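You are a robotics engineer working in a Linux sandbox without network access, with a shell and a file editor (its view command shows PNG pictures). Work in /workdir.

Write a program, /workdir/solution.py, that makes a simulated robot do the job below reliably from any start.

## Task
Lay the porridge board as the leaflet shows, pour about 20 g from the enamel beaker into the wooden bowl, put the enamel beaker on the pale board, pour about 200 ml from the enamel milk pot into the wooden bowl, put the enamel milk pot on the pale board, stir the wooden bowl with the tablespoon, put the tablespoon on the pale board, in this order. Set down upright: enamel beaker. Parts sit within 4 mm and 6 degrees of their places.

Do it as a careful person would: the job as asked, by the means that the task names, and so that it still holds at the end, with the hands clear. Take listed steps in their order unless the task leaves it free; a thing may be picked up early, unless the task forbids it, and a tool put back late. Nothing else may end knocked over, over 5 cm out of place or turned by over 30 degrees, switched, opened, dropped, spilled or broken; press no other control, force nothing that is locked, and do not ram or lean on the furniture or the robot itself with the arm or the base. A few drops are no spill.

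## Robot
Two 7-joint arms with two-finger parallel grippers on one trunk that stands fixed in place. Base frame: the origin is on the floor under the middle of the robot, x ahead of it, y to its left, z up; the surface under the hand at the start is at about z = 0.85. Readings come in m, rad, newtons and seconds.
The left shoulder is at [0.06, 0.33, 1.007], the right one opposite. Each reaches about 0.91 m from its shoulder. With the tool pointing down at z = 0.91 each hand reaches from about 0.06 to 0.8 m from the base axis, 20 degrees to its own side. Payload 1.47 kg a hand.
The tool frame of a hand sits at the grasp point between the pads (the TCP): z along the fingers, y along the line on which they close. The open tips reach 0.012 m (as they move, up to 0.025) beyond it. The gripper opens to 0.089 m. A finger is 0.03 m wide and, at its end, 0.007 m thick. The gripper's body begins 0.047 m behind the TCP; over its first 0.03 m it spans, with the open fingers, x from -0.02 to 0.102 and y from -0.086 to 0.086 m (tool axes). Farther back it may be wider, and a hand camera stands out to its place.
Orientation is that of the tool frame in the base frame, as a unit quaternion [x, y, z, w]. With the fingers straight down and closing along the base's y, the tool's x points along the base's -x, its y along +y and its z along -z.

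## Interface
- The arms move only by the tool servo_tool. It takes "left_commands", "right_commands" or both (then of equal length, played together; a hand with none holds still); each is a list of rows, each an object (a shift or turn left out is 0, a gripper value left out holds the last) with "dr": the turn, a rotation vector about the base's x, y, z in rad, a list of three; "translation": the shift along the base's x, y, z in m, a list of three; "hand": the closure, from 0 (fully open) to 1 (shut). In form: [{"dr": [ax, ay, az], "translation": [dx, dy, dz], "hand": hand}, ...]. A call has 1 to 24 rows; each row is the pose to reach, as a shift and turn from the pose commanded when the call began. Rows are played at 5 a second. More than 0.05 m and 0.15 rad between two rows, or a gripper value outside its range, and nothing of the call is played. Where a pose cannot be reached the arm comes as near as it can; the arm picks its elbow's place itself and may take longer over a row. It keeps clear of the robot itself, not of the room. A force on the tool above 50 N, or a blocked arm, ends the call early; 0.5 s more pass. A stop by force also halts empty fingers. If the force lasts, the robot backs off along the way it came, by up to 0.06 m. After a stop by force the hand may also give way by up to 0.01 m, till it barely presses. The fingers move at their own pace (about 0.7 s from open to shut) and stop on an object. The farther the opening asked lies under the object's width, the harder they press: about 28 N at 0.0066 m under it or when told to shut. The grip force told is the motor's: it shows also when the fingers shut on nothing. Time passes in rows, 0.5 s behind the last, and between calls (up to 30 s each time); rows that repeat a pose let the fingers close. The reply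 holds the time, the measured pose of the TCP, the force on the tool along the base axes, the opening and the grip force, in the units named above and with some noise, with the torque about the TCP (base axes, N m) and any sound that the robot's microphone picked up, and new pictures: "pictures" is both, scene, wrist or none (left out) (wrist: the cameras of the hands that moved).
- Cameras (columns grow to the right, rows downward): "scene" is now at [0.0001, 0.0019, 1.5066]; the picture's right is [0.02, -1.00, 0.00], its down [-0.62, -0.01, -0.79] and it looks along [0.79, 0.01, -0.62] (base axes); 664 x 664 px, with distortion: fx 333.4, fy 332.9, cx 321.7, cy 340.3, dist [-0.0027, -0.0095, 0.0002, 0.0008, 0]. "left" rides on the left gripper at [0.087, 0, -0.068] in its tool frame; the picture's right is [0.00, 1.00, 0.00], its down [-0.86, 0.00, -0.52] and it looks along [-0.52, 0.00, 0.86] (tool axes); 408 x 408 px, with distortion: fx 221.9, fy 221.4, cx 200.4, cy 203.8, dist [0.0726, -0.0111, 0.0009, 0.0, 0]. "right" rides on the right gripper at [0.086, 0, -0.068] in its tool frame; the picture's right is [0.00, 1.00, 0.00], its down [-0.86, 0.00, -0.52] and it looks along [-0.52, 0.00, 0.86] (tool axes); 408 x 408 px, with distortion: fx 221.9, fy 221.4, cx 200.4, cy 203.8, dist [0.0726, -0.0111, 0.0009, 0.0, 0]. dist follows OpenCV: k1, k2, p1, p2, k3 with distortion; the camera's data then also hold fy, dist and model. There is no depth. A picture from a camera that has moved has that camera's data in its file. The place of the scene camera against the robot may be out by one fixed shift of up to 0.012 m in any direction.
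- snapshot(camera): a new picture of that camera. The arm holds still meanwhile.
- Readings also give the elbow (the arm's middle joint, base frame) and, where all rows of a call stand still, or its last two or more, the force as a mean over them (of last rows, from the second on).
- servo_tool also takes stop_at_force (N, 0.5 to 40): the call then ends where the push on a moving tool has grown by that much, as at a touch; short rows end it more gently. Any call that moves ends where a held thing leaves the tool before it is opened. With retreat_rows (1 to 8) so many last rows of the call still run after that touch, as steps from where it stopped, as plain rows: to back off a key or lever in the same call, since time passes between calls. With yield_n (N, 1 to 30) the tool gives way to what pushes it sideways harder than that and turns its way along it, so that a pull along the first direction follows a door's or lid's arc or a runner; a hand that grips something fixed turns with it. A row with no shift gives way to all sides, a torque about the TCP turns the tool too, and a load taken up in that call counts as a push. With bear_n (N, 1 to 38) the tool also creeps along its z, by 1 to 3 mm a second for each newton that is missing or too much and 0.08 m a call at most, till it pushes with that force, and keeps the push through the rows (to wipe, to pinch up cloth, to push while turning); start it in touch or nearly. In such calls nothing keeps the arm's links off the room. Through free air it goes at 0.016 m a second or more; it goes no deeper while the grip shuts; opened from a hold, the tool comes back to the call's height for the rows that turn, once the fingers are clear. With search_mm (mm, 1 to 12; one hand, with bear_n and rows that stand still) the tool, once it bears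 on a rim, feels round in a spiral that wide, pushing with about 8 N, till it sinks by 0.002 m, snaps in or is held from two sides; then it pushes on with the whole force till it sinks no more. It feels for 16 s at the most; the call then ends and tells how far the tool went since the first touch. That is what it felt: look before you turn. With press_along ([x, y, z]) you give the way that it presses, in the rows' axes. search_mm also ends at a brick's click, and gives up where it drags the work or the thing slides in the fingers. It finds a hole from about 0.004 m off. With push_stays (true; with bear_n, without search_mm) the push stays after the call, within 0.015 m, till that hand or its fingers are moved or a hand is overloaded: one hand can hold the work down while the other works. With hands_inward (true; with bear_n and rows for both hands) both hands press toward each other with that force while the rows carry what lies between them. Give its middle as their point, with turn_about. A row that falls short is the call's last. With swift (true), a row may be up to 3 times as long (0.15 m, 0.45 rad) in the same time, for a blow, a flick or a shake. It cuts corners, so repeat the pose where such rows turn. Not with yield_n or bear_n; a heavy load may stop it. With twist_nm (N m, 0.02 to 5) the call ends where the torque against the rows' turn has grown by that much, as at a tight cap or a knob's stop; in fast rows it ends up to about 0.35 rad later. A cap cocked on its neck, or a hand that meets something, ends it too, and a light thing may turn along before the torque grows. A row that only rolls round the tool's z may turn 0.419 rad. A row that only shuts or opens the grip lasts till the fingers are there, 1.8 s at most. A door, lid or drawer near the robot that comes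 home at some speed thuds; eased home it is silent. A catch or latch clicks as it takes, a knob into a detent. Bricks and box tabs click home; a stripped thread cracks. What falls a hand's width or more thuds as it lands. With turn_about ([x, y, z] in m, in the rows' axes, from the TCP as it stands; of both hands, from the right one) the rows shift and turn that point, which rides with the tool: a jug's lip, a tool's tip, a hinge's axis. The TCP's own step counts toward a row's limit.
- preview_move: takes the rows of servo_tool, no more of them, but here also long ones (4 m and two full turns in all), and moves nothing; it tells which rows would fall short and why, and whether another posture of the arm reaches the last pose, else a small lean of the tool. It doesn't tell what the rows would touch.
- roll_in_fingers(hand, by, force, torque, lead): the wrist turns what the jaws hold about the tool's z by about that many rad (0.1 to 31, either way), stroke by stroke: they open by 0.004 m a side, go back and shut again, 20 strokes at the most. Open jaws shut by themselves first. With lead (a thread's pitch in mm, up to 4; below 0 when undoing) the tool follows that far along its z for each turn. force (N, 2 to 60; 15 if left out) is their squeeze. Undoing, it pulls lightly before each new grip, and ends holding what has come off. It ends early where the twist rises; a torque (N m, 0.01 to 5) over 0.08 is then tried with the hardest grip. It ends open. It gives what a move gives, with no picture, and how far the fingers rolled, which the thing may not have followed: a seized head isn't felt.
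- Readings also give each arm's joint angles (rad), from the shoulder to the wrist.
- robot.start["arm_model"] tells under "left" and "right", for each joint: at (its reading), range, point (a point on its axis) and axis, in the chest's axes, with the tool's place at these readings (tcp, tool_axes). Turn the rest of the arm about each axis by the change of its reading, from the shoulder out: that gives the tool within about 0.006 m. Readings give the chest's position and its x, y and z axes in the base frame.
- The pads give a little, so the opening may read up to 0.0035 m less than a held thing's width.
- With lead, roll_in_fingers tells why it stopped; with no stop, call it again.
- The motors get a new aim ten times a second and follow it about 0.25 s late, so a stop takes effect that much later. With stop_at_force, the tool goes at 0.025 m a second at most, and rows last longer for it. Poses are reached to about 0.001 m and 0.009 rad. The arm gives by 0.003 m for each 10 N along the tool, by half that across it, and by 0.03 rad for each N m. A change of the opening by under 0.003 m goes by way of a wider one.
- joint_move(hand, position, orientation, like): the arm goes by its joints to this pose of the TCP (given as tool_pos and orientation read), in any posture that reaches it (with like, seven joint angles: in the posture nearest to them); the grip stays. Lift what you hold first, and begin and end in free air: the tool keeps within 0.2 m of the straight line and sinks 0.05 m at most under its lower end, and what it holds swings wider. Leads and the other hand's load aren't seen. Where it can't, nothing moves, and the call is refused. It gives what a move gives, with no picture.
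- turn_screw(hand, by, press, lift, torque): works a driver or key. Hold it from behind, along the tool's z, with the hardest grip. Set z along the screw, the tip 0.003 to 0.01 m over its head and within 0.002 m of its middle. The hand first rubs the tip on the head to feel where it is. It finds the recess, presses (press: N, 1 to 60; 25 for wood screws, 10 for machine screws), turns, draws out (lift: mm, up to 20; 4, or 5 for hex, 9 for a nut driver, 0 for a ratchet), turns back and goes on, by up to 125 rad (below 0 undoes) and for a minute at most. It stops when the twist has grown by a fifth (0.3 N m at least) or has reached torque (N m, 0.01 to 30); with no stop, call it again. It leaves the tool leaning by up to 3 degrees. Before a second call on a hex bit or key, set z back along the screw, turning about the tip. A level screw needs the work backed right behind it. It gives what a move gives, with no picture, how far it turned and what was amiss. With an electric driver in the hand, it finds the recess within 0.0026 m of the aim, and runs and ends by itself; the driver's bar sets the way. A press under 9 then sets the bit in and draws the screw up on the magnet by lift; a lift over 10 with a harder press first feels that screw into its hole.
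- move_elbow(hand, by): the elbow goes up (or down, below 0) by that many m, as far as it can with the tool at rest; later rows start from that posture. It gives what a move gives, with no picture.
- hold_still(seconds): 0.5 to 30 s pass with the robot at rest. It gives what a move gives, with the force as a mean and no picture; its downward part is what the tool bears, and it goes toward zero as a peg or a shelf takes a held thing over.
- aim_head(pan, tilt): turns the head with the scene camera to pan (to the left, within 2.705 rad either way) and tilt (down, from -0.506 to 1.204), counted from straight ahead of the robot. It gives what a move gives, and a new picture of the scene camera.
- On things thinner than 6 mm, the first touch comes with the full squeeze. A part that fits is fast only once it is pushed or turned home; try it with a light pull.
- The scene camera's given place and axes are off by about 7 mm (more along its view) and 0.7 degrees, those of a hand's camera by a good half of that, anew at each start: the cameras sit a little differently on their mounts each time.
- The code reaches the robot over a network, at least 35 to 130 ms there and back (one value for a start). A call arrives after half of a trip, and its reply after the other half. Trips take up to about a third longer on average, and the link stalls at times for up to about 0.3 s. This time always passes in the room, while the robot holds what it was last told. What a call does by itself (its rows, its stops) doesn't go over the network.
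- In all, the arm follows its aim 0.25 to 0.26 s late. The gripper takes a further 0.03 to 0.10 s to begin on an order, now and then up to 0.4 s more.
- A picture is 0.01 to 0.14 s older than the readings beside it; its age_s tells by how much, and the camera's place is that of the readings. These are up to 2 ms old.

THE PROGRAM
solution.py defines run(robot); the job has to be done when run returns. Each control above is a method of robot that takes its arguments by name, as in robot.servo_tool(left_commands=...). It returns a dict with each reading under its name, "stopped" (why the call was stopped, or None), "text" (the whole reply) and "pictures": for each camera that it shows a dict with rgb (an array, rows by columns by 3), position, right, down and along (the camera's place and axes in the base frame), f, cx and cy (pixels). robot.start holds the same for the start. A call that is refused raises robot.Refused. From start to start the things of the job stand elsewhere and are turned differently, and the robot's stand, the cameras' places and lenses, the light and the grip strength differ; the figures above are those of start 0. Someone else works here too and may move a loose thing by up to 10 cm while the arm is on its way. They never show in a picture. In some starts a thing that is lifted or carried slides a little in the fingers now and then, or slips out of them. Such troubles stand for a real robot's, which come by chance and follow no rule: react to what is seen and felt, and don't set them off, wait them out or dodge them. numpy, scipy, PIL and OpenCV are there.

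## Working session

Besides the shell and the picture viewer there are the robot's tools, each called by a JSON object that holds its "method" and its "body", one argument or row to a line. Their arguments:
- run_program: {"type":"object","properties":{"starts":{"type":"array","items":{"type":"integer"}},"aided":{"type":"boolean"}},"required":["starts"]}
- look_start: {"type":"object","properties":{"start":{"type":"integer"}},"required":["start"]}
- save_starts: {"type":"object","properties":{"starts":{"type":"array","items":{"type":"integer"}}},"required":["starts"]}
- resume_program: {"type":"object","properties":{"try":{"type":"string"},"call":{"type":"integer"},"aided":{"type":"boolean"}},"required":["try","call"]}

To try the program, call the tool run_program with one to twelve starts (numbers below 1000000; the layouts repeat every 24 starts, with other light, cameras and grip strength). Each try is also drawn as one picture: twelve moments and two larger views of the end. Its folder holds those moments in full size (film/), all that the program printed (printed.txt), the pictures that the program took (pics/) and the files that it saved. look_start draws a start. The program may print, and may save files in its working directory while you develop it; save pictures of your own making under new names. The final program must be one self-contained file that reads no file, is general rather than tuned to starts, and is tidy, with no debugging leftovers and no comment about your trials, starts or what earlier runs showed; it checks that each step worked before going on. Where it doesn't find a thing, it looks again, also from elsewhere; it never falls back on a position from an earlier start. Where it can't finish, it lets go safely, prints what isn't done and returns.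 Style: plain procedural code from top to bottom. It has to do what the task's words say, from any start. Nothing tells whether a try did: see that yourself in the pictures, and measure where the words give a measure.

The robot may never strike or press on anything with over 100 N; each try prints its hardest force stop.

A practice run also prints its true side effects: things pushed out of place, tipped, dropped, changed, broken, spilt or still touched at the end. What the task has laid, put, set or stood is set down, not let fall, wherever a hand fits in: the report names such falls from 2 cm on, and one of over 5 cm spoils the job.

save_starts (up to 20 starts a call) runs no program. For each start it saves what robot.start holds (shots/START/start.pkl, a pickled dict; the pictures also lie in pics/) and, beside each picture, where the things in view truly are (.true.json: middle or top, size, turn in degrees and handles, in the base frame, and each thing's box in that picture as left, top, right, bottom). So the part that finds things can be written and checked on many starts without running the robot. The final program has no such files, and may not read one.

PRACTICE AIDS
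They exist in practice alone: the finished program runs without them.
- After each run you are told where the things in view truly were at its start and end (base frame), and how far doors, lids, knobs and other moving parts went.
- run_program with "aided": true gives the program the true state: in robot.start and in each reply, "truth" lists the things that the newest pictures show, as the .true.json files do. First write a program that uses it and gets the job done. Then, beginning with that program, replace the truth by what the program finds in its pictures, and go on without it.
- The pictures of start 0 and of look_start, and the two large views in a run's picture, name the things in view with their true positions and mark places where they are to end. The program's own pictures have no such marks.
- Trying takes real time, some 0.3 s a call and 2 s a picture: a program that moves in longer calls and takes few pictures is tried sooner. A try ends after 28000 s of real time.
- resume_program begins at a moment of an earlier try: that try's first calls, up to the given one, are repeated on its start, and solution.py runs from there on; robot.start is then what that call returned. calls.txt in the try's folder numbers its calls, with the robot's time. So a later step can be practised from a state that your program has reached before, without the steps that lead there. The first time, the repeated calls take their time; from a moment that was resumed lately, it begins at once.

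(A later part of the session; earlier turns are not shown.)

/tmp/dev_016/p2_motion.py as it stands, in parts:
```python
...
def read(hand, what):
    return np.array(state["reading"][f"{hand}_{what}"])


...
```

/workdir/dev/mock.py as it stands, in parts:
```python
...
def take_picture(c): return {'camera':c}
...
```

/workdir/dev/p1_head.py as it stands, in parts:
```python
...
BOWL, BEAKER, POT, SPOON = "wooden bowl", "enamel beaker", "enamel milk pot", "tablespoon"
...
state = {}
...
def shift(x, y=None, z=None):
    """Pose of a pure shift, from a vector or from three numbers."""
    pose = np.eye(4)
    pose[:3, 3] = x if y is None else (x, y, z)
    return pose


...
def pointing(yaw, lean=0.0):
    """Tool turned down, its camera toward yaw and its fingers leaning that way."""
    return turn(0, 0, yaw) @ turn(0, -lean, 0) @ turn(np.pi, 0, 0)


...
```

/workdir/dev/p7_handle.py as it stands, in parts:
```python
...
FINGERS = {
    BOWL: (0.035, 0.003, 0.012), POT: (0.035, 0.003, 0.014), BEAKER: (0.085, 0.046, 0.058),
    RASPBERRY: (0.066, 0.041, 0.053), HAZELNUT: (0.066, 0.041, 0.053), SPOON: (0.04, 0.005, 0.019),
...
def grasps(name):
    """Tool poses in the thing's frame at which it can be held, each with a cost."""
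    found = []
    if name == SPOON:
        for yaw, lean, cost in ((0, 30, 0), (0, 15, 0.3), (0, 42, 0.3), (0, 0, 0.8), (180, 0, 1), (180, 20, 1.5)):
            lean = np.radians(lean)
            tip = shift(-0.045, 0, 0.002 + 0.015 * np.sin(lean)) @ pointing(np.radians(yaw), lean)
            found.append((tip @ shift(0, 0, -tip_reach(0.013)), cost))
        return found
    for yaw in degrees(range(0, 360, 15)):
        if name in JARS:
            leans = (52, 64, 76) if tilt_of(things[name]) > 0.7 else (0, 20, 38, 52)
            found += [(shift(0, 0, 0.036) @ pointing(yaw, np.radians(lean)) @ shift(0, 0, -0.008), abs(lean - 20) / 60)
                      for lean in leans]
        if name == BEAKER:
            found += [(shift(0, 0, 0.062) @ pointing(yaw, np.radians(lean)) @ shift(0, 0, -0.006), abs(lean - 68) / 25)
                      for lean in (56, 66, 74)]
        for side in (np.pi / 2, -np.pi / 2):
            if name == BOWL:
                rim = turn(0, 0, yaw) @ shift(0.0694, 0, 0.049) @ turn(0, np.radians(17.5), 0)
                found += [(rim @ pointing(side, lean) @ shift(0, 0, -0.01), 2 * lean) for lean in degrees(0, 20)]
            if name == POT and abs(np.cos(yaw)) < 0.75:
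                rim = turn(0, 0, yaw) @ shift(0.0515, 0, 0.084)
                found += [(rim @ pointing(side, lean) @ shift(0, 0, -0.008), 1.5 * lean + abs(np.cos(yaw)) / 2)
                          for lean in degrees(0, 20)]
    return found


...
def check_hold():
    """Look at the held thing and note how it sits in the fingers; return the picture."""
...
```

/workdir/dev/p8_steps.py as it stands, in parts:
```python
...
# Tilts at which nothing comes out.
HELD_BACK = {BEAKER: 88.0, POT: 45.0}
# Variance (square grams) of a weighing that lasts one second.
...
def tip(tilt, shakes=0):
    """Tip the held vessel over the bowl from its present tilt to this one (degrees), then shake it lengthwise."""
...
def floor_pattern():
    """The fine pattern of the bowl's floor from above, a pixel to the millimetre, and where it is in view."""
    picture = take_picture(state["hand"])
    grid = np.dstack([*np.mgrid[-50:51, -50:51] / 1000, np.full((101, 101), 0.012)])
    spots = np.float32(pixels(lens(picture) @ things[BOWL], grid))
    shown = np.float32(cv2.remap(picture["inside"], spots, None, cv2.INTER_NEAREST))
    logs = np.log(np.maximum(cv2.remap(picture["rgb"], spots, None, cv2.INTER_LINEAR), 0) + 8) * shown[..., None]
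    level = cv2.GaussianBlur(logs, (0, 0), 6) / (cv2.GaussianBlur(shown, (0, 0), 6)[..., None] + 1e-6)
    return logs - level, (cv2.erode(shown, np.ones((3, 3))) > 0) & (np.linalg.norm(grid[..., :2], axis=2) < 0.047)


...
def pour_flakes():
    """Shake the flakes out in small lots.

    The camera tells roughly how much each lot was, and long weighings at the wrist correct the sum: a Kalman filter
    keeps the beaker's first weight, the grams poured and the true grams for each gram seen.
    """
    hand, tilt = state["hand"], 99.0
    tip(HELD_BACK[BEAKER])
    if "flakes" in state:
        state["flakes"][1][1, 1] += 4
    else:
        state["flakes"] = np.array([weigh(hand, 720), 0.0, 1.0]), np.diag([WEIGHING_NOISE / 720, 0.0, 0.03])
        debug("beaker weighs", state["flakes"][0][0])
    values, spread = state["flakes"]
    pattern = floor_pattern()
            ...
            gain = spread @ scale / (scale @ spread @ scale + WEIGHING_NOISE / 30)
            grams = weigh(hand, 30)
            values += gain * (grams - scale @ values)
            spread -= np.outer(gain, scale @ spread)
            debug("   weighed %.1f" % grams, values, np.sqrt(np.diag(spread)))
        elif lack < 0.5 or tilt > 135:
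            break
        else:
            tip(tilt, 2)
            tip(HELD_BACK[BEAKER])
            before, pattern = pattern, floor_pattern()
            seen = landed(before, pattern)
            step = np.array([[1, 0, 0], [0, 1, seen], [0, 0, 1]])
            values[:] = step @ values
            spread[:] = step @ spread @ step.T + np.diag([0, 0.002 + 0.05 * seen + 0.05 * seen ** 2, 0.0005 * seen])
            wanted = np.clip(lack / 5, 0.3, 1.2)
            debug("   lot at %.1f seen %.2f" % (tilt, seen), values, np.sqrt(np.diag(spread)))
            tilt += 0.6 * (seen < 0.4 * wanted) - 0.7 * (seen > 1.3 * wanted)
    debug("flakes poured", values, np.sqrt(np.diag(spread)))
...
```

```bash
cd /workdir; cat dev/p5_find.py dev/p6_look.py; cat /tmp/t4.py /tmp/f1.py /tmp/sm.py
```

```text
# ---------------------------------------------------------------- finding things


def support(name, points):
    """Height of the surface on which the thing would stand at each of the points."""
    heights = np.full(len(points), TABLE)
    for slab in SLAB:
        if slab in things and name not in SLAB:
            local = moved(np.linalg.inv(things[slab]), points)[:, :2]
            heights[(np.abs(local) < np.array(SLAB[slab][:2]) / 2).all(1)] = TABLE + SLAB[slab][2]
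            if slab == BOARD and name in RECESS:
                heights[np.linalg.norm(local - RECESS[name][:2], axis=1) < 0.008] = TABLE + RECESS[name][2]
    return heights


def stances(name):
    """The ways in which a thing may lie on a surface, with its middle over the origin."""
    if name in (BOARD, PALE, SPOON):
        return [turn(0, 0, yaw) for yaw in degrees(range(0, 180 if name == PALE else 360, 10))]
    lying = shift(0, 0, 0.024) @ turn(0, np.pi / 2, 0) @ shift(0, 0, -0.026)
    return [np.eye(4)] + [turn(0, 0, yaw) @ lying for yaw in degrees(range(0, 360, 30)) if name in JARS]


def freedom(name):
    """How far a first guess at a resting thing's pose may be out, along and about its own axes."""
    if name in JARS:
        return 0.01, 0.01, 0.006, 0.15, 0.15, 1e-6
    return 0.02, 0.02, 1e-6, 1e-6, 1e-6, 1e-6 if name in WALL else 0.1


def hunt(name, picture, mask, area):
    """The few poses within an area (two corners) at which the picture looks most like the thing."""
    step = 0.012 if name in SLAB else 0.006 if name in (BOWL, POT) else 0.004
    (x0, y0), (x1, y1) = area
    grid = np.mgrid[x0:x1:step, y0:y1:step, 0:1].reshape(3, -1).T
    grid[:, 2] = support(name, grid)
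    view, distance = lens(picture), np.linalg.norm(grid - eye(picture)[:3, 3], axis=1).min()
    centres = grid + middle(name, np.eye(4))
    spots, size = pixels(view, centres), mask.shape[0]
    hopeful = (centres @ view[2, :3] + view[2, 3] > 0.04) & (np.abs(spots - size / 2) < 0.55 * size).all(1)
    radius = WALL[name][-1][0] + 0.006 if name in WALL else 0.08 if name in SLAB else 0.015
    width = int(min(2 * radius * picture["matrix"][0, 0] / distance, 120)) + 1
    telling = picture["layers"][LAYERS.index("busy" if STREAKS[name] else PATCHES[name][0][0])]
    hopeful &= cv2.dilate(telling * mask, np.ones((width, width))).ravel()[gather(mask, spots)] > 120
    for box in state["surroundings"]:
        hopeful &= gap_to_block(grid + 0.01 * UP, *box) > 0.005
    grid = grid[hopeful]
    tiles = np.floor(grid[:, :2] / np.clip(0.17 * distance, 0.024, 0.12)) @ (1000, 1)
    found = []
    for tile in np.unique(tiles):
        places = grid[tiles == tile]
        centre = places.mean(0)
        for stance in stances(name):
            scores, shares = likeness(name, shift(centre) @ stance, picture, mask, places - centre)
            best = np.argmax(scores * (shares > 0.35))
            found.append((scores[best] * (shares[best] > 0.35), shift(places[best]) @ stance))
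    poses = []
    for _, pose in sorted(found, key=lambda entry: -entry[0])[:60]:
        if all(apart(pose, kept) > 0.025 or np.linalg.norm(turn_between(pose, kept)) > 1 for kept in poses):
            poses.append(pose)
    return poses[:3]


def rating(name, pose, pictures, masks, slides=np.zeros((1, 3))):
    """Likeness over all pictures that show the place, for each slide."""
    total, weight = 0.0, 0.0
    for picture, mask in zip(pictures, masks):
        if (lens(picture) @ np.append(middle(name, pose), 1))[2] > 0.03:
            scores, shares = likeness(name, pose, picture, mask, slides)
            total, weight = total + scores * shares ** 2, weight + shares ** 2
    return (total + 0.3 * 0.02) / (weight + 0.02) * np.ones(len(slides))


def polish(name, pose, pictures, masks, free):
    """The pose near this one that the pictures are most like, and how like it they are."""
    axes = [axis for axis in (3, 4, 5) if free[axis] > 0.05]
    slides = np.mgrid[-2:3, -2:3, 0:1].reshape(3, -1).T * (0.005 if name in SLAB else 0.003)
    for scale in (1.0, 0.6, 0.3):
        pivot = shift(middle(name, np.eye(4)))
        angles = np.eye(6)[axes] * scale * (0.22 if name in JARS else 0.07)
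        tries = [pose] + [pose @ pivot @ nudge(change) @ np.linalg.inv(pivot) for change in np.r_[angles, -angles]]
        scores = np.array([rating(name, each, pictures, masks, slides * scale) for each in tries])
        which, slide = np.unravel_index(np.argmax(scores), scores.shape)
        pose = shift(slides[slide] * scale) @ tries[which]
    return pose, scores.max()


def with_handle(pose, pictures):
    """The pot's pose, turned to where its red handle shows."""
    handle = np.array([(0.07, 0, 0.087), (0.078, 0, 0.085), (0.085, 0, 0.079), (0.09, 0, 0.066), (0.085, 0, 0.05)])
    yaws = degrees(range(0, 360, 3))
    points = moved(np.array([pose @ turn(0, 0, yaw) for yaw in yaws]), handle)
    votes = np.zeros(len(yaws))
    for picture in pictures:
        mask, view = open_view(picture, POT, pose), lens(picture)
        paint_out(mask, view, moved(pose, SHAPES[POT][0]))
        index = gather(mask, pixels(view, points))
        red = picture["layers"][LAYERS.index("red")].ravel()[index] / 255
        votes += np.where(mask.ravel()[index], red, 0.35).mean(1)
    votes = sum(np.roll(votes, k) * (3 - abs(k)) for k in range(-2, 3))
    return pose @ turn(0, 0, yaws[np.argmax(votes)])


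def upright(name, pose):
    """The pose set straight on the surface under it."""
    centre = middle(name, pose)
    return standing(*centre[:2], support(name, centre[None])[0], yaw_of(pose))


def may_lean(name, pose):
    """Whether a jar is on an edge of one of the boards or of a recess."""
    centre = middle(name, pose)
    recesses = moved(things[BOARD], [RECESS[jar] for jar in JARS])
    return (np.ptp(support(name, centre + ring(0.03, 0, 12))) > 0
            or np.linalg.norm((recesses - centre)[:, :2], axis=1).min() < 0.05)


def sharpen(name, pose, pictures, masks):
    """A resting thing's pose fitted to the pictures' edges; a jar may also lie or lean."""
    if name in JARS and tilt_of(pose) > 0.7:
        return fit({name: polish(name, pose, pictures, masks, freedom(name))[0]}, pictures, {name: freedom(name)})[0][name]
    level, free = pose, freedom(BOWL if name in JARS else name)
    for _ in range(2):
        level = polish(name, upright(name, level), pictures, masks, free)[0]
    poses, agreed = fit({name: level}, pictures, {name: free})
    level = poses[name]
    if name in JARS and may_lean(name, level):
        top = shift(WALL[name][-1][1] * UP)
        starts = [pose] + [shift(0.003 * UP) @ level @ top @ turn(lean) @ np.linalg.inv(top) for lean in ring(0.25, 0, 6)]
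        poses, score = max((fit({name: start}, pictures, {name: freedom(name)}) for start in starts), key=lambda each: each[1])
        debug("   lean", round(np.degrees(tilt_of(poses[name])), 1), round(score, 2), round(agreed, 2))
        if tilt_of(poses[name]) > np.radians(7) and score > agreed + 0.1:
            return poses[name]
    return with_handle(level, pictures) if name == POT else level


def stands_out(name, pose, pictures, masks):
    """Whether this is no flat look-alike: the pot's red wall or a jar's label shows, if it is in view at all.

    Near the disc of its own colour in the recess, a jar counts only with its label in view.
    """
    if name not in (POT, *JARS):
        return True
    colour, _, points, facing = PATCHES[name][1]
    matches = []
    for picture, mask in zip(pictures, masks):
        view = lens(picture) @ pose
        index = gather(mask, pixels(view, points[faces(view, points, facing)]))
        matches += list(picture["layers"][LAYERS.index(colour)].ravel()[index[mask.ravel()[index] > 0]] / 255)
    debug("   wall", name, len(matches), np.round(np.mean(matches or [0]), 2)) if len(matches) < 5 or np.mean(matches) < 0.3 else None
    if len(matches) >= 3:
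        return np.mean(matches) > 0.1
    return name == POT or apart(pose, things[BOARD] @ shift(RECESS[name])) > 0.06


def find(name, pictures, area=None, guess=None, scouts=None, least=LIKE_ENOUGH):
    """Pose of a thing that the pictures show, at a guessed pose or anywhere in an area; else None.

    The area is searched in the scouts, or else in all of the pictures.
    """
    masks = [open_view(picture, name) for picture in pictures]
    guesses = [] if guess is None else [guess]
    for picture in (scouts or pictures) if area else ():
        mask = open_view(picture, name)
        guesses += [polish(name, pose, [picture], [mask], freedom(name))[0] for pose in hunt(name, picture, mask, area)]
    guesses.sort(key=lambda pose: -rating(name, pose, pictures, masks)[0])
    best, best_score = None, least
    for pose in guesses[:3]:
        pose = sharpen(name, pose, pictures, masks)
        score = rating(name, pose, pictures, masks)[0]
        debug("   rated", name, round(score, 2), middle(name, pose), round(np.degrees(yaw_of(pose))), round(np.degrees(tilt_of(pose))))
        if score > max(best_score, LIKE_LYING * (tilt_of(pose) > 0.7)) and stands_out(name, pose, pictures, masks):
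            best, best_score = pose, score
    return best


# ---------------------------------------------------------------- looking round


def bearing(hand, point):
    """Direction from the hand's shoulder to a point."""
    return np.arctan2(point[1] - 0.33 * SIDE[hand], point[0] - 0.06)


def around(point, reach):
    return np.asarray(point[:2]) - reach, np.asarray(point[:2]) + reach


def look(hand, point, distance=0.25, yaw=None, lean=30, name=None):
    """Picture of a point from the hand's camera, as nearly from the asked side as the arm can manage.

    With a name, views in which other things would hide that thing are avoided.
    """
    yaw = bearing(hand, point) if yaw is None else yaw
    ways, costs = [], []
    for aside in (0, 20, -20, 40, -40, 70, -70):
        for more in (0, 10, -10, 20, -20, 30):
            pose = pointing(yaw + np.radians(aside), np.radians(lean + more))
            sight = pose[:3, :3] @ (-0.36, 0, 0.93)
            pose[:3, 3] = point - pose[:3, :3] @ CAMERA - distance * sight
            hidden = name and gap_to_tall(point - np.outer(np.arange(0.02, distance, 0.01), sight), name).min() < 0.01
            ways.append([pose])
            costs.append(abs(aside) / 30 + abs(more) / 20 + 2 * bool(hidden))
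    for _ in range(2):
        best = choose(hand, ways, costs, OPEN, least=0.008)
        if best and move(hand, ways[best[0]], width=OPEN):
            return take_picture(hand)
        rest(hand)
    return None


def sweep(hand):
    """Points from whose views the hand's camera covers its half of the worktop."""
    return [np.array([x, y * SIDE[hand], TABLE]) for x, y in ((0.66, 0.11), (0.66, 0.34), (0.46, 0.34))]


def search(name, hand=None):
    """Find a thing with the hands' cameras, where it was last and then all over; return the picture of it."""
    last = middle(name, things[name]) if name in things else None
    views = [(each, point, 0.33, None) for each in HANDS for point in sweep(each) + [np.array([0.4, 0.1 * SIDE[each], TABLE])]]
    if last is not None:
        hand = hand or ("left" if last[1] > -0.05 else "right")
        views.sort(key=lambda view: np.linalg.norm(view[1] - last))
        views = [(hand, last, 0.25, None), (hand, last, 0.33, bearing(hand, last) - 0.8 * SIDE[hand])] + views
    for hand, point, distance, yaw in views:
        rest(other(hand))
        picture = look(hand, point, distance, yaw, 52 if name in (POT, *JARS) else 30, name)
        if picture is None:
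            continue
        pose = find(name, [picture], guess=things[name], least=SURE[name]) if name in things else None
        pose = find(name, [picture], around(point, 0.2)) if pose is None else pose
        if pose is not None:
            things[name] = pose
            return picture
    raise Trouble(f"the {name} is nowhere to be seen")


def locate(name, hand=None):
    """Find a thing and measure its pose from three sides; return the pictures."""
    for _ in range(3):
        pictures = [search(name, hand)]
        hand, point = pictures[0]["camera"], middle(name, things[name])
        for aside in (-0.7, 0.6):
            yaw = bearing(hand, point) + aside * SIDE[hand]
            pictures.append(look(hand, point, 0.22 if name in JARS else 0.25, yaw, 62 if name in (POT, *JARS) else 45, name))
        pictures = [picture for picture in pictures if picture]
        pose = find(name, pictures, guess=things[name])
        if pose is not None:
            things[name] = pose
            if not missing(name, pictures[-1], 0.55):
                break
    debug("located", name, versus(name))
    return pictures


def find_boards():
    """Find both boards with the head's camera, turning the head if need be."""
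    for pan, tilt in ((0.0, 0.8), (0.3, 0.6), (-0.3, 0.6), (0.0, 1.0)):
        call("aim_head", pan=pan, tilt=tilt)
        overview = take_picture("scene")
        poses = {name: find(name, [overview], WORKTOP) for name in SLAB}
        if all(pose is not None for pose in poses.values()):
            things.update(poses)
            return overview
    raise Trouble("the two boards are not to be seen")


def survey():
    """Learn how the cameras sit on their mounts, from many views of the boards, and where everything is."""
    for _ in range(3):
        for hand in HANDS:
            rest(hand)
        things.clear()
        state["surroundings"] = []
        overview = find_boards()
        note_surroundings()
        pictures = []
        for hand in HANDS:
            for yaw, lean, distance in ((-1.8, 40, 0.27), (-0.9, 25, 0.3), (0.0, 45, 0.33)):
                pictures.append(look(hand, things[BOARD][:3, 3], distance, yaw * SIDE[hand], lean))
            pictures += [look(hand, point, 0.3) for point in sweep(hand)]
            rest(hand)
        pictures = [picture for picture in pictures if picture]
        if calibrate(overview, pictures):
            break
    else:
        raise Trouble("the cameras do not agree on where the boards are")
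    note_surroundings()
    for name in NAMES[2:]:
        pose = find(name, [overview] + pictures, WORKTOP, scouts=[overview], least=SURE[name])
        pose = find(name, pictures, WORKTOP) if pose is None else pose
        if pose is not None:
            things[name] = pose
    calibrate(overview, pictures)
    for name in NAMES:
        if name not in things:
            search(name)


def calibrate(overview, pictures):
    """Place the boards by the hands' pictures and fit the cameras' mounts to them; tell whether all pictures agree."""
    seen = things[BOARD][:3, 3]
    for name in SLAB:
        masks = [open_view(picture, name) for picture in pictures]
        for step in (0.008, 0.004):
            slides = np.mgrid[-8:9, -8:9, 0:1].reshape(3, -1).T * step
            things[name] = shift(slides[np.argmax(rating(name, things[name], pictures, masks, slides))]) @ things[name]
        things[name] = polish(name, things[name], pictures, masks, freedom(name))[0]
    state["errors"]["scene"][:3] += (things[BOARD][:3, 3] - seen) @ overview["pose"][:3, :3]
    boards, agreed = fit({name: things[name] for name in SLAB}, [overview] + pictures, {name: freedom(name) for name in SLAB},
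                         (0.016, 0.012, 0.008, 0.006, 0.004, 0.003, 0.003), (*HANDS, "scene"))
    things.update(boards)
    debug("calibrated", round(agreed, 2), *[np.round(1000 * v) for v in state["errors"].values()])
    return agreed > 0.74 and not any(missing(BOARD, picture, 0.55) for picture in [overview] + pictures)


def missing(name, picture, least=0.45):
    """Whether the picture has a free view of the thing's place and does not show the thing there."""
    if (lens(picture) @ np.append(middle(name, things[name]), 1))[2] < 0.03:
        return False
    score, share = likeness(name, things[name], picture, open_view(picture, name, things[name]))
    debug("   there?", name, picture["camera"], "%.2f %.2f" % (score[0], share[0])) if score[0] < least + 0.15 and share[0] > 0.5 else None
    return share[0] > (0.4 if name in SLAB else 0.6) and score[0] < least * (0.5 + 0.5 * share[0])


def keep_track():
    """Check in the head's picture that everything is where it was; follow what has been moved, and name it."""
    overview, before = take_picture("scene"), dict(things)
    for name in NAMES:
        if name != state["held"] and missing(name, overview, LIKE_STILL[name]):
            pose = find(name, [overview], around(middle(name, things[name]), 0.13), least=SURE[name])
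            debug("moved:", name, None if pose is None else middle(name, pose), versus(name))
            if pose is not None and apart(pose, things[name]) > 0.006:
                things[name] = pose
            if state["held"] is None:
                rest(locate(name)[0]["camera"])
    return [name for name in NAMES if apart(before[name], things[name]) > 0.006]


exec(open('/workdir/dev/off.py').read())
P=load('017_start4'); F=[p for p in P if 'floor_pattern' in p['tag']]
ims=[F[i]['rgb'] for i in (0,12,len(F)-1)]
q=recall(F[0]); cam=np.linalg.inv(F[0]['tool']['left'])@q['pose']
grid=np.dstack([*np.mgrid[-50:51,-50:51]/1000,np.full((101,101),0.012)]); disc=np.linalg.norm(grid[...,:2],axis=2)<0.047
for h,back in ((0.062,0.006),(0.042,0.008)):
  for lean in (56,66,74):
    grip=np.linalg.inv(shift(0,0,h)@pointing(0,np.radians(lean))@shift(0,0,-back))
    out=[]
    for tilt in (76,82,88,100,112):
        B=pouring(BEAKER,grip,[0.],[tilt])[0,0]; T=B@np.linalg.inv(grip)
        q['pose']=T@cam; sp=pixels(lens(q)@things[BOWL],grid); m=q['inside'].copy(); paint_out(m,lens(q),moved(B,SHAPES[BEAKER][0]))
        vis=m.ravel()[gather(m,sp)]>0
        balls=gripper_balls(0.05); g=(gap_to_thing(moved(T,balls[:,:3]),BOWL)-balls[:,3]).min(); g2=gap_to_thing(moved(B,skin(BEAKER)),BOWL).min()
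        lip=moved(B,[(0.0283,0,0.0845)])[0]-things[BOWL][:3,3]
        out.append('%d: vis %.2f gap %.0f/%.0f lipz %.0f'%(tilt,vis[disc].mean(),1000*g,1000*g2,1000*lip[2]))
    print(h,lean,' | '.join(out))
cv2.imwrite('/tmp/m0.png',np.hstack(ims)[...,::-1])
import pickle,sys,re,numpy as np
from scipy.spatial.transform import Rotation as R
np.set_printoptions(precision=1,suppress=True,linewidth=200)
for run in sys.argv[1:]:
    L,P=pickle.load(open(f'/workdir/runs/{run}/log.pkl','rb'))
    txt=open(f'/workdir/runs/{run}/printed.txt').read()
    lots=re.findall(r'lot at ([\d.]+) seen ([\d.]+)',txt)
    out=[]
    for p in P:
        if 'floor_pattern' in p['tag']:
            t=[t for t in p['truth'] if t['name']=='enamel beaker']
            if t:
                T=p['tool']['left']; c=(np.linalg.inv(T)@np.r_[t[0]['centre'],1])[:3]; G=p['grip']; e=(G@[0,0,.0425,1])[:3]
                out.append((t[0]['tilt'],1000*(c-e)))
    print(run,'lean %.0f'%np.degrees(np.arccos(-G[2,2])) if 0 else '', 'G',np.round(1000*G[:3,3]),np.round(G[:3,2],2)*10,'n',len(lots), re.findall(r'flakes poured.*',txt))
    print('   tilt',' '.join('%d'%o[0] for o in out[::2]))
    print('   off ',' '.join('%d,%d'%(o[1][0],o[1][2]) for o in out[::2]))
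    print('   lots',' '.join('%.0f:%.1f'%(float(a),float(b)) for a,b in lots[::1][:45]))
import sys,re
for run in sys.argv[1:]:
    out=[]
    for l in open(f'/workdir/runs/{run}/printed.txt'):
        m=re.match(r'\[(\d+) (\d+)\|\d+\]\s+(.*)',l)
        if not m:
            if l.startswith(('Stopped','Traceback','While')) or 'Error' in l: out.append('!!'+l.strip()[:70])
            continue
        n,t,s=m.groups(); s=s.replace('enamel ','').replace('wooden ','').replace('porridge ','').replace(' jar','').replace('milk pot','pot').replace('raspberry','rasp').replace('hazelnut','haz').replace('tablespoon','spoon')
        f=lambda x:[float(v) for v in re.findall(r'-?\d+\.?\d*(?:e-?\d+)?',x)]
        if s.startswith('STEP'): out.append('|'+n)
        elif s.startswith('calibrated'): out.append('cal'+s.split()[1])
        elif s.startswith('grasped'): out.append('G'+s.split()[1][:3]+'%.1f'%(1000*f(s)[0]))
        elif s.startswith('lowered'): out.append('L%.1f'%(1000*f(s)[0])+('' if 'True' in s else '(no touch)'))
        elif s.startswith('in place?'):
            v=f(s); w=s.split()[2]; R={'bowl':(-.04,0),'rasp':(.092,.042),'haz':(.092,-.042)}.get(w)
            out.append(('ok' if 'True' in s else 'NO')+('%.1f'%(1000*((v[0]-R[0])**2+(v[1]-R[1])**2)**.5) if R else ''))
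        elif s.startswith('hold'):
            v=f(s)
            if v[2]>max(v[3]+(0.15 if 'pot' in s else .07),.4): out.append('SLID%.0f/%.0f@%s'%(v[0],1000*v[1],n))
        elif s.startswith('width') and 'tilt' in s:
            v=f(s); e=sum(x*x for x in v[1:4])**.5
            if e>6 or abs(v[-1]-v[-2])>6: out.append('err%.0f/%.0f@%s'%(e,v[-1]-v[-2],n))
        elif s.startswith('located') and 'err' in s:
            v=f(s); e=sum(x*x for x in v[:3])**.5
            if e>4: out.append('loc%s%.0f@%s'%(s.split()[1][:3],e,n))
        elif s.startswith('recover'): out.append('REC@'+n+'('+s[12:50]+')')
        elif s.startswith('moved:'): out.append('mv'+s.split()[1][:3]+'@'+n)
        elif s.startswith('felt'): out.append('felt')
        elif s.startswith('milk at'): out.append('M%.0f:%.0f'%(f(s)[0],f(s)[2]))
        elif s.startswith('flakes poured'): out.append('F%.1f'%f(s)[1])
        elif s.startswith('dipped'): out.append('dip%.0f'%(1000*f(s)[0]))
        elif s.startswith('move ended') and 'as was asked' not in s: out.append('END@'+n+'('+s[11:50]+')')
        elif s.startswith('stopped') and 'as was asked' in s: out.append('t')
        elif s.startswith('preview'): out.append('pv')
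        elif s.startswith('no way'): out.append('nw')
        elif s.startswith('refused'): out.append('REFUSED@'+n)
    s=' '.join(out).replace('t L','L'); s=re.sub(r'(nw ){2,}',lambda m:'nw*%d '%(len(m.group(0))//3),s)
    print(run[4:],s)
```

```bash
cd /workdir; cp -r dev /tmp/dev_017; python3 - <<'E'
import re
def sub(f,a,b):
    s=open(f).read(); assert s.count(a)==1,(f,a,s.count(a)); open(f,'w').write(s.replace(a,b))
sub('dev/p7_handle.py','shift(0, 0, 0.062) @ pointing(yaw, np.radians(lean)) @ shift(0, 0, -0.006)','shift(0, 0, 0.04) @ pointing(yaw, np.radians(lean)) @ shift(0, 0, -0.008)')
sub('dev/p7_handle.py','BEAKER: (0.085, 0.046, 0.058)','BEAKER: (0.085, 0.043, 0.057)')
sub('dev/p8_steps.py','HELD_BACK = {BEAKER: 88.0,','HELD_BACK = {BEAKER: 82.0,')
sub('dev/p8_steps.py','hand, tilt = state["hand"], 99.0','hand, tilt = state["hand"], 92.0')
sub('dev/p8_steps.py','''    """The fine pattern of the bowl's floor from above, a pixel to the millimetre, and where it is in view."""
    picture = take_picture(state["hand"])
''','''    """Tip the beaker back and look: the bowl's floor's fine pattern, a pixel to the millimetre, and where it is in view."""
    grip = state["grip"]
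    tip(HELD_BACK[BEAKER])
    picture = check_hold()
    if state["grip"] is not grip:
        tip(HELD_BACK[BEAKER])
        picture = take_picture(state["hand"])
''')
sub('dev/p8_steps.py','''            tip(tilt, 2)
            tip(HELD_BACK[BEAKER])
''','''            tip(tilt, 2)
''')
E
cat dev/off.py; cat dev/mock.py; cat /tmp/mk.sh
```

```text
import sys,time; sys.path.insert(0,'/workdir/dev')
for f in ('p1_head','p2_motion','p3_plan','p4_see','p5_find','p6_look','p7_handle','p8_steps','dbg'):
    try: exec(compile(open(f'/workdir/dev/{f}.py').read(),f+'.py','exec'))
    except FileNotFoundError: pass
from data import *
from sheet import sheet
NAMES=(BOARD,PALE,BOWL,POT,RASPBERRY,HAZELNUT,BEAKER,SPOON)
class R0: start=pickle.load(open('/workdir/shots/0/start.pkl','rb'))
setup(R0)
def reset(): state['errors']={c:np.zeros(6) for c in ('left','right','scene')}; things.clear(); state['surroundings']=[]; state['failed']=[]
reset()
def dev(p):
    r=dict(R0.start)
    for h in HANDS:
        r[h+'_tool_pos']=p['tool'][h][:3,3]; r[h+'_orientation']=Rotation.from_matrix(p['tool'][h][:3,:3]).as_quat(); r[h+'_width']=p['width'][h]; r[h+'_joint angles']=p['joints'][h] if 'joints' in p else np.array([0,-2.,0,0.5,0,0,0])
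    state['reading']=r; q=develop(p,p['cam']); q['id']=p.get('id'); q['tag']=p['tag']; return q
def truth(p): return {t['name']:true_pose(t) for t in p['truth'] if t['name'] in NAMES}
def load(run): return pickle.load(open(f'/workdir/runs/{run}/log.pkl','rb'))[1]
def show(pic,poses,k=2,mask=None):
    im=np.clip(pic['rgb'],0,255).astype(np.uint8)
    if mask is not None: im=np.where(mask[...,None]>0,im,im//2+np.uint8([0,0,90]))
    im=cv2.resize(im,None,fx=k,fy=k,interpolation=cv2.INTER_CUBIC)
    for n,T in poses.items():
        v=lens(pic)@T
        if v[2,3]<0.02: continue
        for s in SHAPES[n]:
            for u,w in (pixels(v,outline(v,s,3)[0])+0.5)*k-0.5: cv2.circle(im,(int(round(u)),int(round(w))),0 if k>2 else 1,(0,255,0),-1)
    return im
def calibrate_true(pics,T):
    poses={n:T[n] for n in (BOARD,PALE) if n in T}
    old=dict(things); things.update(T)
    r=fit(poses,pics,{n:(1e-6,)*6 for n in poses},(.028,.02,.012,.006,.003,.003),sorted({p['camera'] for p in pics}))
    things.clear(); things.update(old); return r[1]
def tones_of(pic):
    logs=np.log(np.maximum(pic['rgb'],0)+8)
    tones = cv2.transform(logs, np.array([[1, -1, 0], [0, 1, -1], [1 / 3, 1 / 3, 1 / 3]]))
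    samples = tones[::4, ::4].reshape(-1, 3)
    samples = samples[samples[:, 2] >= min(np.log(60), np.median(samples[:, 2]))]
    grey = np.zeros(3)
    for spread in (0.12, 0.08, 0.05, 0.05):
        weights = np.exp(-0.5 * ((samples[:, :2] - grey[:2]) ** 2).sum(1) / spread ** 2) + 1e-9
        grey = weights @ samples / weights.sum()
    return tones-grey
_load=load
def load(run):
    P=_load(run)
    for p in P:
        if p['rgb'].ndim<3: p['rgb']=cv2.imdecode(p['rgb'],1)
        for h in HANDS:
            if isinstance(p['tool'][h],tuple):
                a,b=p['tool'][h]; T=np.eye(4); T[:3,3]=a; T[:3,:3]=b if np.ndim(b)==2 else (b.as_matrix() if hasattr(b,'as_matrix') else Rotation.from_quat(b).as_matrix()); p['tool'][h]=T
    return P

def recall(p):
    things.clear(); things.update(p['things']); state.update(errors=dict(p['errors']),held=p['held'],hand=p['hand'],grip=p['grip'],surroundings=p['surroundings']); return dev(p)
# kinematic stand-in: perception replaced by the truth
exec(open('/workdir/dev/off.py').read())
import json,glob
VERB=False; LAST=[]
class Refused(Exception): pass
class Mock:
    Refused=Refused
    def __init__(s,k):
        s.start=pickle.load(open(f'/workdir/shots/{k}/start.pkl','rb')); s.q={h:np.array(s.start[h+'_joint angles']) for h in HANDS}; s.w={h:OPEN for h in HANDS}; s.t=0
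    def reply(s):
        r={'stopped':None,'time':s.t,'text':''}
        for h in HANDS:
            T=chain(h,s.q[h][None])[0][0]; r[h+'_tool_pos']=T[:3,3]; r[h+'_orientation']=Rotation.from_matrix(T[:3,:3]).as_quat(); r[h+'_joint angles']=s.q[h]; r[h+'_width']=s.w[h]; r[h+'_mean force']=np.zeros(3)
        return r
    def servo_tool(s,**k):
        for h in HANDS:
            if h+'_commands' in k:
                T=chain(h,s.q[h][None])[0][0]; P=[]
                for row in k[h+'_commands']:
                    p=turn(row.get('dr',[0,0,0]))@T; p[:3,3]=T[:3,3]+row.get('translation',[0,0,0]); P.append(p)
                    if 'hand' in row: s.w[h]=OPEN*(1-row['hand']) if row['hand']<1 else np.mean(FINGERS[state['held']][1:])
                if k.get('stop_at_force')==4:
                    n=state['held']; z=(T@state['grip'])[:3,3]; P=[shift(0,0,support(n,z[None])[0]-z[2])@T]
                s.q[h]=follow(h,s.q[h],np.array([P]))[0][0,-1]; s.t+=0.2*len(P)+0.5
        return s.reply()
    def joint_move(s,hand,like,**k): s.q[hand]=np.array(like); s.t+=3; return s.reply()
    def preview_move(s,**k): return {}
    def hold_still(s,seconds): s.t+=seconds; return s.reply()
def truth_of(k):
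    d=json.load(open(glob.glob(f'/workdir/shots/{k}/pics/*scene.true.json')[0])); d=d if isinstance(d,list) else d['things']
    T={}
    for t in d:
        if t['name'] in NAMES:
            T[t['name']]=true_pose(t)
            if t['name'] in JARS and t.get('tilt',0)>45:
                T[t['name']]=shift(*t['centre'])@turn(0,0,np.radians(LY[k]))@turn(0,np.pi/2,0)@shift(0,0,-0.026)
    if PALE not in T: T[PALE]=standing(0.722,0.335,TABLE,-np.pi/2)
    return T
LY={5:-90,8:180}
def survey():
    for h in HANDS: rest(h)
    things.clear(); things.update(TRUE); note_surroundings()
def keep_track(): return []
def note_looks(): pass
def still_there(*a): return True
def floor_pattern(): return 0
def landed(a,b): return 1.0
def weigh(h,t):
    return 100-state['flakes'][0][1] if state['held']==BEAKER and 'flakes' in state else 100 if state['held']==BEAKER else 500-203*(t<50)
def take_picture(c): return {'camera':c}
def missing(*a): return False
def find(name,pictures,area=None,guess=None,**k): return things[name]
def check_hold(): things[state['held']]=tool(state['hand'])@state['grip']
def fit(poses,*a,**k): return poses,1
def debug(*a):
    if VERB: print('[%.0f|%.1f]'%(state['reading']['time'],time.time()-T0),*a)
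    if a[0]=='chose' and a[2]: LAST[:]=(f"{a[1][0]}{float(a[3].split()[1]):.1f}/{float(a[3].split()[3])*1000:.0f}",)
    if a[0]=='grasped': OUT.append('G'+LAST[0])
    if a[0]=='lowered': OUT.append('P'+LAST[0])
    if a[0]=='STEP': OUT.append('|')
    if a[0]=='recover' or a[0]=='move ended' and not 0.02<a[3]<0.024: OUT.append(str(a[:4]))
    if a[0]=='in place?' and a[1] not in RECESS: OUT.append('(%.0f,%.0f)'%tuple(1000*a[3][:2]))
def trial(k,change=None):
    global TRUE,OUT
    TRUE=truth_of(k); OUT=[]; t=time.time()
    if change: change(TRUE)
    r=Mock(k); state.pop('flakes',0); state.pop('full pot',0); state['surroundings']=[]; _run(r); print(k,'sim %.0f cpu %.0f'%(r.t,time.time()-t),*OUT,flush=True)
if __name__=='__main__':
    VERB=len(sys.argv)>2
    for k in eval(sys.argv[1]): trial(k)
cd /workdir; export OMP_NUM_THREADS=1 OPENBLAS_NUM_THREADS=1; (python3 dev/mock.py "range(0,24,2)" > /tmp/a.txt 2>&1 &  python3 dev/mock.py "range(1,24,2)" > /tmp/b.txt 2>&1; wait); cat /tmp/a.txt /tmp/b.txt | grep -v "Not done"
```

```bash
cd /workdir; python3 /tmp/f1.py 017_start2 017_start4 017_start8 017_start13 017_start3 017_start6 | cut -c1-420
```

```text
017_start2  G [-51.  -0.  41.] [ 8.3 -0.  -5.6] n 32 ['flakes poured [106.9562  19.9637   1.0615] [0.587  0.945  0.1085]']
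   tilt 81 81 81 81 81 81 81 81 81 81 81 81 80 81 80 80 80 80 80 77 77
   off  3,3 2,3 2,3 3,3 3,3 2,3 3,3 3,2 3,3 3,3 4,3 3,3 3,3 3,3 4,3 3,3 3,3 3,3 4,3 5,5 6,5
   lots 102:0.0 103:0.2 103:0.1 104:0.0 106:3.4 105:0.2 106:1.0 106:1.4 106:1.7 105:0.1 105:0.2 106:0.2 107:0.5 107:0.2 108:0.1 108:0.4 110:1.4 110:1.9 109:1.4 109:0.3 110:0.6 110:0.1 110:0.2 111:0.1 111:0.0 112:0.4 112:0.4 113:1.1 113:0.5 113:0.1 114:0.0 114:0.7
017_start4  G [-51.   0.  41.] [ 8.3  0.  -5.6] n 42 ['flakes poured [105.3293  19.6281   0.9496] [0.5854 0.9418 0.1021]']
   tilt 85 84 84 84 84 84 84 84 83 83 83 83 83 83 83 83 82 82 81 81 80 79 79
   off  0,0 0,1 1,1 1,1 0,1 0,1 1,1 0,1 1,2 1,1 1,2 1,2 1,1 1,1 2,1 1,2 1,2 1,2 3,3 2,3 3,3 3,3 3,3
   lots 99:0.2 100:0.1 100:0.1 101:0.2 101:0.4 102:0.5 103:0.1 103:0.4 104:0.7 104:0.3 104:0.5 105:0.0 106:1.8 105:0.8 105:0.0 106:0.8 106:0.6 106:1.0 106:0.1 106:0.9 106:1.0 106:0.2 107:0.1 108:0.4 108:0.3 109:0.4 110:1.5 110:0.6 110:0.1 110:1.6 110:1.4 109:0.8 109:0.1 110:0.0 110:0.2 111:0.5 111:0.2 111:0.1 111:0.0 112:0.1 112:1.4 112:0.1
017_start8  G [-51.  -0.  41.] [ 8.3  0.  -5.6] n 43 ['flakes poured [104.9944  19.823    1.0332] [0.5867 0.9349 0.1028]']
   tilt 80 80 80 80 80 79 79 79 78 78 78 78 77 77 77 77 77 77 76 76 77 76 76 76 76 76 76
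   off  2,4 2,4 3,3 3,4 3,4 3,4 2,4 3,5 4,5 2,5 3,5 3,5 3,5 3,5 4,5 4,5 4,5 4,6 4,6 4,5 4,5 4,5 5,5 4,6 5,6 5,6 4,6
   lots 100:0.1 101:0.0 104:0.1 105:0.2 106:0.1 107:0.7 107:0.1 107:0.0 108:0.0 109:0.0 110:0.3 110:1.4 110:0.4 111:0.1 112:0.6 112:1.0 112:1.7 111:0.1 112:0.0 112:0.6 112:0.1 113:0.1 113:0.1 114:0.6 114:1.0 114:0.2 114:0.5 114:0.1 115:0.2 116:1.2 116:0.1 116:0.7 116:0.1 117:1.7 116:0.3 117:0.0 117:0.2 118:1.3 118:0.1 119:0.2 119:0.6 119:0.7 119:1.8
017_start13  G [-51.  -0.  41.] [ 8.3  0.  -5.6] n 55 ['flakes poured [105.9688  19.5787   0.9433] [0.5861 0.9358 0.1011]']
   tilt 81 81 81 81 81 81 81 80 80 80 80 80 80 80 79 79 80 80 79 78 78 78 75 73 73 73 72 72 72 71
   off  2,2 2,2 3,2 3,2 2,2 3,2 2,3 3,2 2,3 3,3 4,2 4,2 4,3 4,3 3,4 3,3 4,2 4,3 4,3 4,3 4,3 3,4 7,5 7,5 6,6 7,5 8,5 7,6 9,6 9,7
   lots 99:0.1 100:0.0 100:0.1 102:0.1 103:0.2 103:0.1 104:0.2 105:1.0 105:0.4 106:0.0 106:1.2 106:0.6 106:2.0 106:0.5 106:0.1 107:1.3 107:0.5 107:0.0 108:0.8 108:0.4 108:0.1 109:0.6 109:0.6 109:0.3 110:0.3 110:0.2 111:0.8 111:0.0 112:0.3 112:0.0 113:1.1 113:1.2 113:0.8 113:0.5 113:0.1 113:0.6 113:0.5 113:0.3 114:0.8 114:0.7 114:0.2 114:0.2 114:0.0 115:0.1 116:0.1
017_start3  G [-58.  -0.  47.] [ 8.1  0.  -5.8] n 52 []
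   tilt 84 84 84 79 79 78 79 78 78 78 77 77 77 77 76 76 76 76 75 72 66 66 62 58 53 43 42
   off  16,-6 16,-6 17,-5 20,-4 20,-5 20,-4 19,-4 20,-4 20,-4 20,-4 21,-3 20,-4 21,-3 21,-3 21,-3 21,-3 22,-4 21,-3 22,-2 23,-2 26,-1 27,-1 28,0 31,0 35,-1 41,0 41,0
   lots 99:1.7 98:1.0 98:0.7 98:0.7 98:0.1 99:0.1 100:0.2 100:0.0 101:0.0 101:0.1 102:0.1 102:0.1 103:0.2 104:0.2 104:0.4 105:0.0 106:0.0 106:0.1 107:0.0 107:0.0 108:0.0 108:0.0 109:0.0 110:0.5 110:1.1 110:0.3 110:0.1 111:0.3 112:0.3 112:0.6 112:0.1 113:0.0 113:0.0 114:0.0 114:0.2 115:0.2 116:0.0 116:0.0 117:0.0 118:0.0 118:0.0 119:0.0 119:0.1 120:0.0 120:0.1
017_start6  G [-51.   0.  41.] [ 8.3  0.  -5.6] n 32 ['flakes poured [106.0654  19.8413   1.1517] [0.5853 0.9393 0.1105]']
   tilt 76 75 75 74 73 73 73 72 71 71 71 70 70 70 69 69 69 69 68 69 68 67 68 67 67 67 67 66 66 66 66 64
   off  5,5 5,5 6,6 7,6 6,6 7,6 7,6 8,7 7,8 9,7 8,7 8,8 9,8 9,8 9,7 9,8 9,8 9,8 9,8 10,8 10,8 11,8 11,9 11,8 11,8 11,9 11,9 11,10 11,9 11,9 12,9 14,9
   lots 99:0.1 104:0.0 115:0.1 115:0.0 117:0.0 119:0.3 119:0.0 121:0.1 122:3.3 121:1.1 121:1.0 121:0.5 121:0.3 122:0.0 123:0.8 123:0.4 124:0.0 124:0.1 125:0.0 125:0.8 125:0.4 126:0.3 126:0.4 127:0.5 128:1.1 128:0.5 128:1.8 127:0.3 128:1.3 128:0.6 128:0.2 128:0.5
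```

```bash
cd /workdir; (timeout 570 bash /tmp/mk.sh) 2>&1 | cut -c1-260; cat /tmp/a.txt /tmp/b.txt | wc -l
```

```text
18
```

```bash
cd /workdir; cat /tmp/a.txt /tmp/b.txt | cut -c1-260; pgrep -fa mock
```

```text
0 sim 367 cpu 60 | Gl0.4/31 Pl0.1/46 | Gl0.8/28 Pl0.7/28 | Gl2.4/21 Pl1.6/21 | Gl2.4/18 | Pl1.5/43 (-0,35) | Gl3.0/15 | Pl0.6/29 (100,5) | Gr3.5/18 Pr2.0/25 Gl3.1/13 | Pl2.4/31 Gl2.7/16 Pl3.1/11 (-50,-45)
2 sim 349 cpu 58 | Gl0.4/31 Pl0.1/52 | Gl0.7/25 Pl0.3/23 | Gl2.6/14 Pl1.7/14 | Gl3.2/19 | Pl1.4/34 (-0,35) | Gl2.8/15 | Pl0.6/31 (100,5) | Gr2.9/26 Pr2.1/21 Gl3.1/13 | Pl3.5/5 (-60,-45)
4 sim 338 cpu 69 | Gl0.4/31 Pl0.2/31 | Gl1.4/28 Pl0.6/28 | Gl1.8/24 Pl1.6/24 | Gl3.8/7 | Pl1.1/43 (0,35) | Gr1.5/47 Pr1.6/45 Gl2.4/16 | Pl1.5/30 (100,5) | Gl3.6/13 | Pl3.5/13 (-50,-45)
6 sim 313 cpu 42 | Gl0.8/46 Pl0.2/46 | Gl1.0/28 Pl0.8/28 | Gl0.8/24 Pl0.7/24 | Gl4.5/10 | Pl4.5/43 (-30,15) | Gl2.3/16 | Pl0.7/35 (100,5) | Gl2.4/13 | Pl5.1/4 (-50,-45)
8 sim 363 cpu 73 | Gl0.6/27 Pl0.2/25 | Gl4.2/13 Pl2.5/13 | Gl5.2/12 Pl2.5/17 Gr1.2/19 Pr1.3/17 | Gl3.8/7 | Pl1.4/43 (0,35) | Gl5.5/15 | Pl0.7/29 (100,5) | Gr2.5/30 Pr1.9/46 Gl2.7/13 | Pl3.7/5 (-60,-45)
10 sim 373 cpu 71 | Gl0.4/31 Pl0.2/40 | Gl1.2/28 Pl0.6/28 | Gl2.4/15 Pl1.6/15 | Gl3.1/14 | Pl1.1/43 (0,35) | Gl2.2/15 | Pl0.7/29 (100,5) | Gr2.9/56 Pr1.7/28 Gl3.1/13 | Pl2.4/29 Gl2.8/16 Pl3.1/11 (-50,-45)
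12 sim 340 cpu 46 | Gl0.4/27 Pl0.1/30 | Gl1.1/28 Pl0.6/28 | Gl3.1/12 Pl2.0/14 | Gl3.7/7 | Pl1.4/43 (-0,35) | Gl2.8/16 | Pl1.5/31 (100,5) | Gl2.4/13 | Pl2.8/31 Gl3.2/28 Pl2.5/23 (-50,-35)
14 sim 336 cpu 63 | Gl0.4/31 Pl0.1/34 | Gl1.0/24 Pl0.6/28 | Gl2.6/14 Pl1.7/21 | Gl5.0/10 | Pl1.5/43 (0,35) | Gl2.4/16 | Pl0.7/29 (100,5) | Gr3.9/16 Pr2.0/20 Gl3.1/13 | Pl3.3/11 (-50,-45)
16 sim 338 cpu 60 | Gl0.4/31 Pl0.2/43 | Gl2.7/18 Pl1.8/19 | Gl1.0/24 Pl0.9/24 | Gl3.4/14 | Pl6.2/31 (-30,5) | Gl2.7/16 | Pl0.7/33 (100,5) | Gr2.6/25 Pr2.3/26 Gl3.1/13 | Pl3.5/12 (-50,-45)
1 sim 340 cpu 58 | Gl0.5/33 Pl0.2/43 | Gl1.0/28 Pl0.6/28 | Gl1.0/24 Pl1.1/24 | Gl3.4/7 | Pl1.3/44 (-0,35) | Gl3.8/15 | Pl0.7/29 (100,5) | Gr3.7/28 Pr3.1/40 Gl4.1/12 | Pl3.6/3 (-40,-45)
3 sim 343 cpu 60 | Gl0.5/27 Pl0.2/38 | Gl1.0/40 Pl0.2/27 | Gl1.4/13 Pl1.5/13 | Gl3.0/18 | Pl1.6/43 (0,35) | Gl3.4/15 | Pl2.8/14 (100,-15) | Gr3.0/21 Pr2.5/36 Gl2.8/13 | Pl4.8/10 (-60,-35)
5 sim 395 cpu 69 | Gl0.4/31 Pl0.2/46 | Gr6.6/16 Pr3.5/25 Gr0.6/25 Pr0.6/25 | Gl2.8/14 Pl2.5/14 | Gl3.8/9 | Pl1.3/43 (0,35) | Gl5.5/15 | Pl0.6/29 (100,5) | Gr3.6/30 Pr2.4/36 Gl4.1/12 | Pl2.8/33 Gl3.7/16 Pl3.7/12 (-50,-45)
7 sim 334 cpu 56 | Gl0.4/36 Pl0.2/45 | Gl0.8/29 Pl0.8/29 | Gl1.6/21 Pl0.9/24 | Gl4.3/10 | Pl1.3/38 (0,35) | Gl4.0/15 | Pl1.4/30 (100,5) | Gr3.2/57 Pr2.5/45 Gl3.4/13 | Pl3.6/5 (-60,-45)
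9 sim 366 cpu 107 | Gl0.6/56 Pl0.2/56 | Gl4.0/6 Pl3.0/3 | Gl1.5/20 Pl1.4/20 | Gl2.9/18 | Pl1.8/43 (0,35) | Gr1.8/47 Pr1.7/45 Gl2.7/15 | Pl2.0/30 (100,5) | Gr4.2/20 Pr3.1/35 Gl4.1/12 | Pl3.7/3 (-40,-45)
11 sim 344 cpu 62 | Gl0.5/24 Pl0.1/34 | Gl4.9/6 Pl2.1/13 | Gl1.4/20 Pl1.3/20 | Gl2.8/17 | Pl1.2/43 (0,35) | Gl2.8/15 | Pl1.2/29 (100,5) | Gr3.1/44 Pr1.7/25 Gl3.6/12 | Pl3.6/3 (-40,-45)
13 sim 345 cpu 65 | Gl0.6/40 Pl0.2/40 | Gl1.8/24 Pl0.6/29 | Gl3.0/8 Pl2.3/8 | Gl3.6/18 | Pl1.6/43 (0,35) | Gl2.3/15 | Pl0.7/29 (100,5) | Gr5.3/49 Pr3.9/37 Gl3.7/13 | Pl3.2/10 (-50,-45)
15 sim 309 cpu 41 | Gl0.4/31 Pl0.2/52 | Gl1.1/28 Pl0.8/27 | Gl1.3/24 Pl1.0/24 | Gl4.1/18 | Pl1.7/43 (0,35) | Gl3.5/15 | Pl1.5/29 (100,5) | Gl3.7/13 | Pl4.2/10 (-50,-45)
17 sim 343 cpu 51 | Gl0.7/30 Pl0.2/30 | Gl1.6/28 Pl0.9/28 | Gl1.7/24 Pl1.5/24 | Gl2.7/18 | Pl1.2/43 (-0,35) | Gl3.4/16 | Pl1.4/31 (100,5) | Gr3.5/23 Pr2.4/18 Gl3.2/13 | Pl2.6/24 (-50,-35)
```

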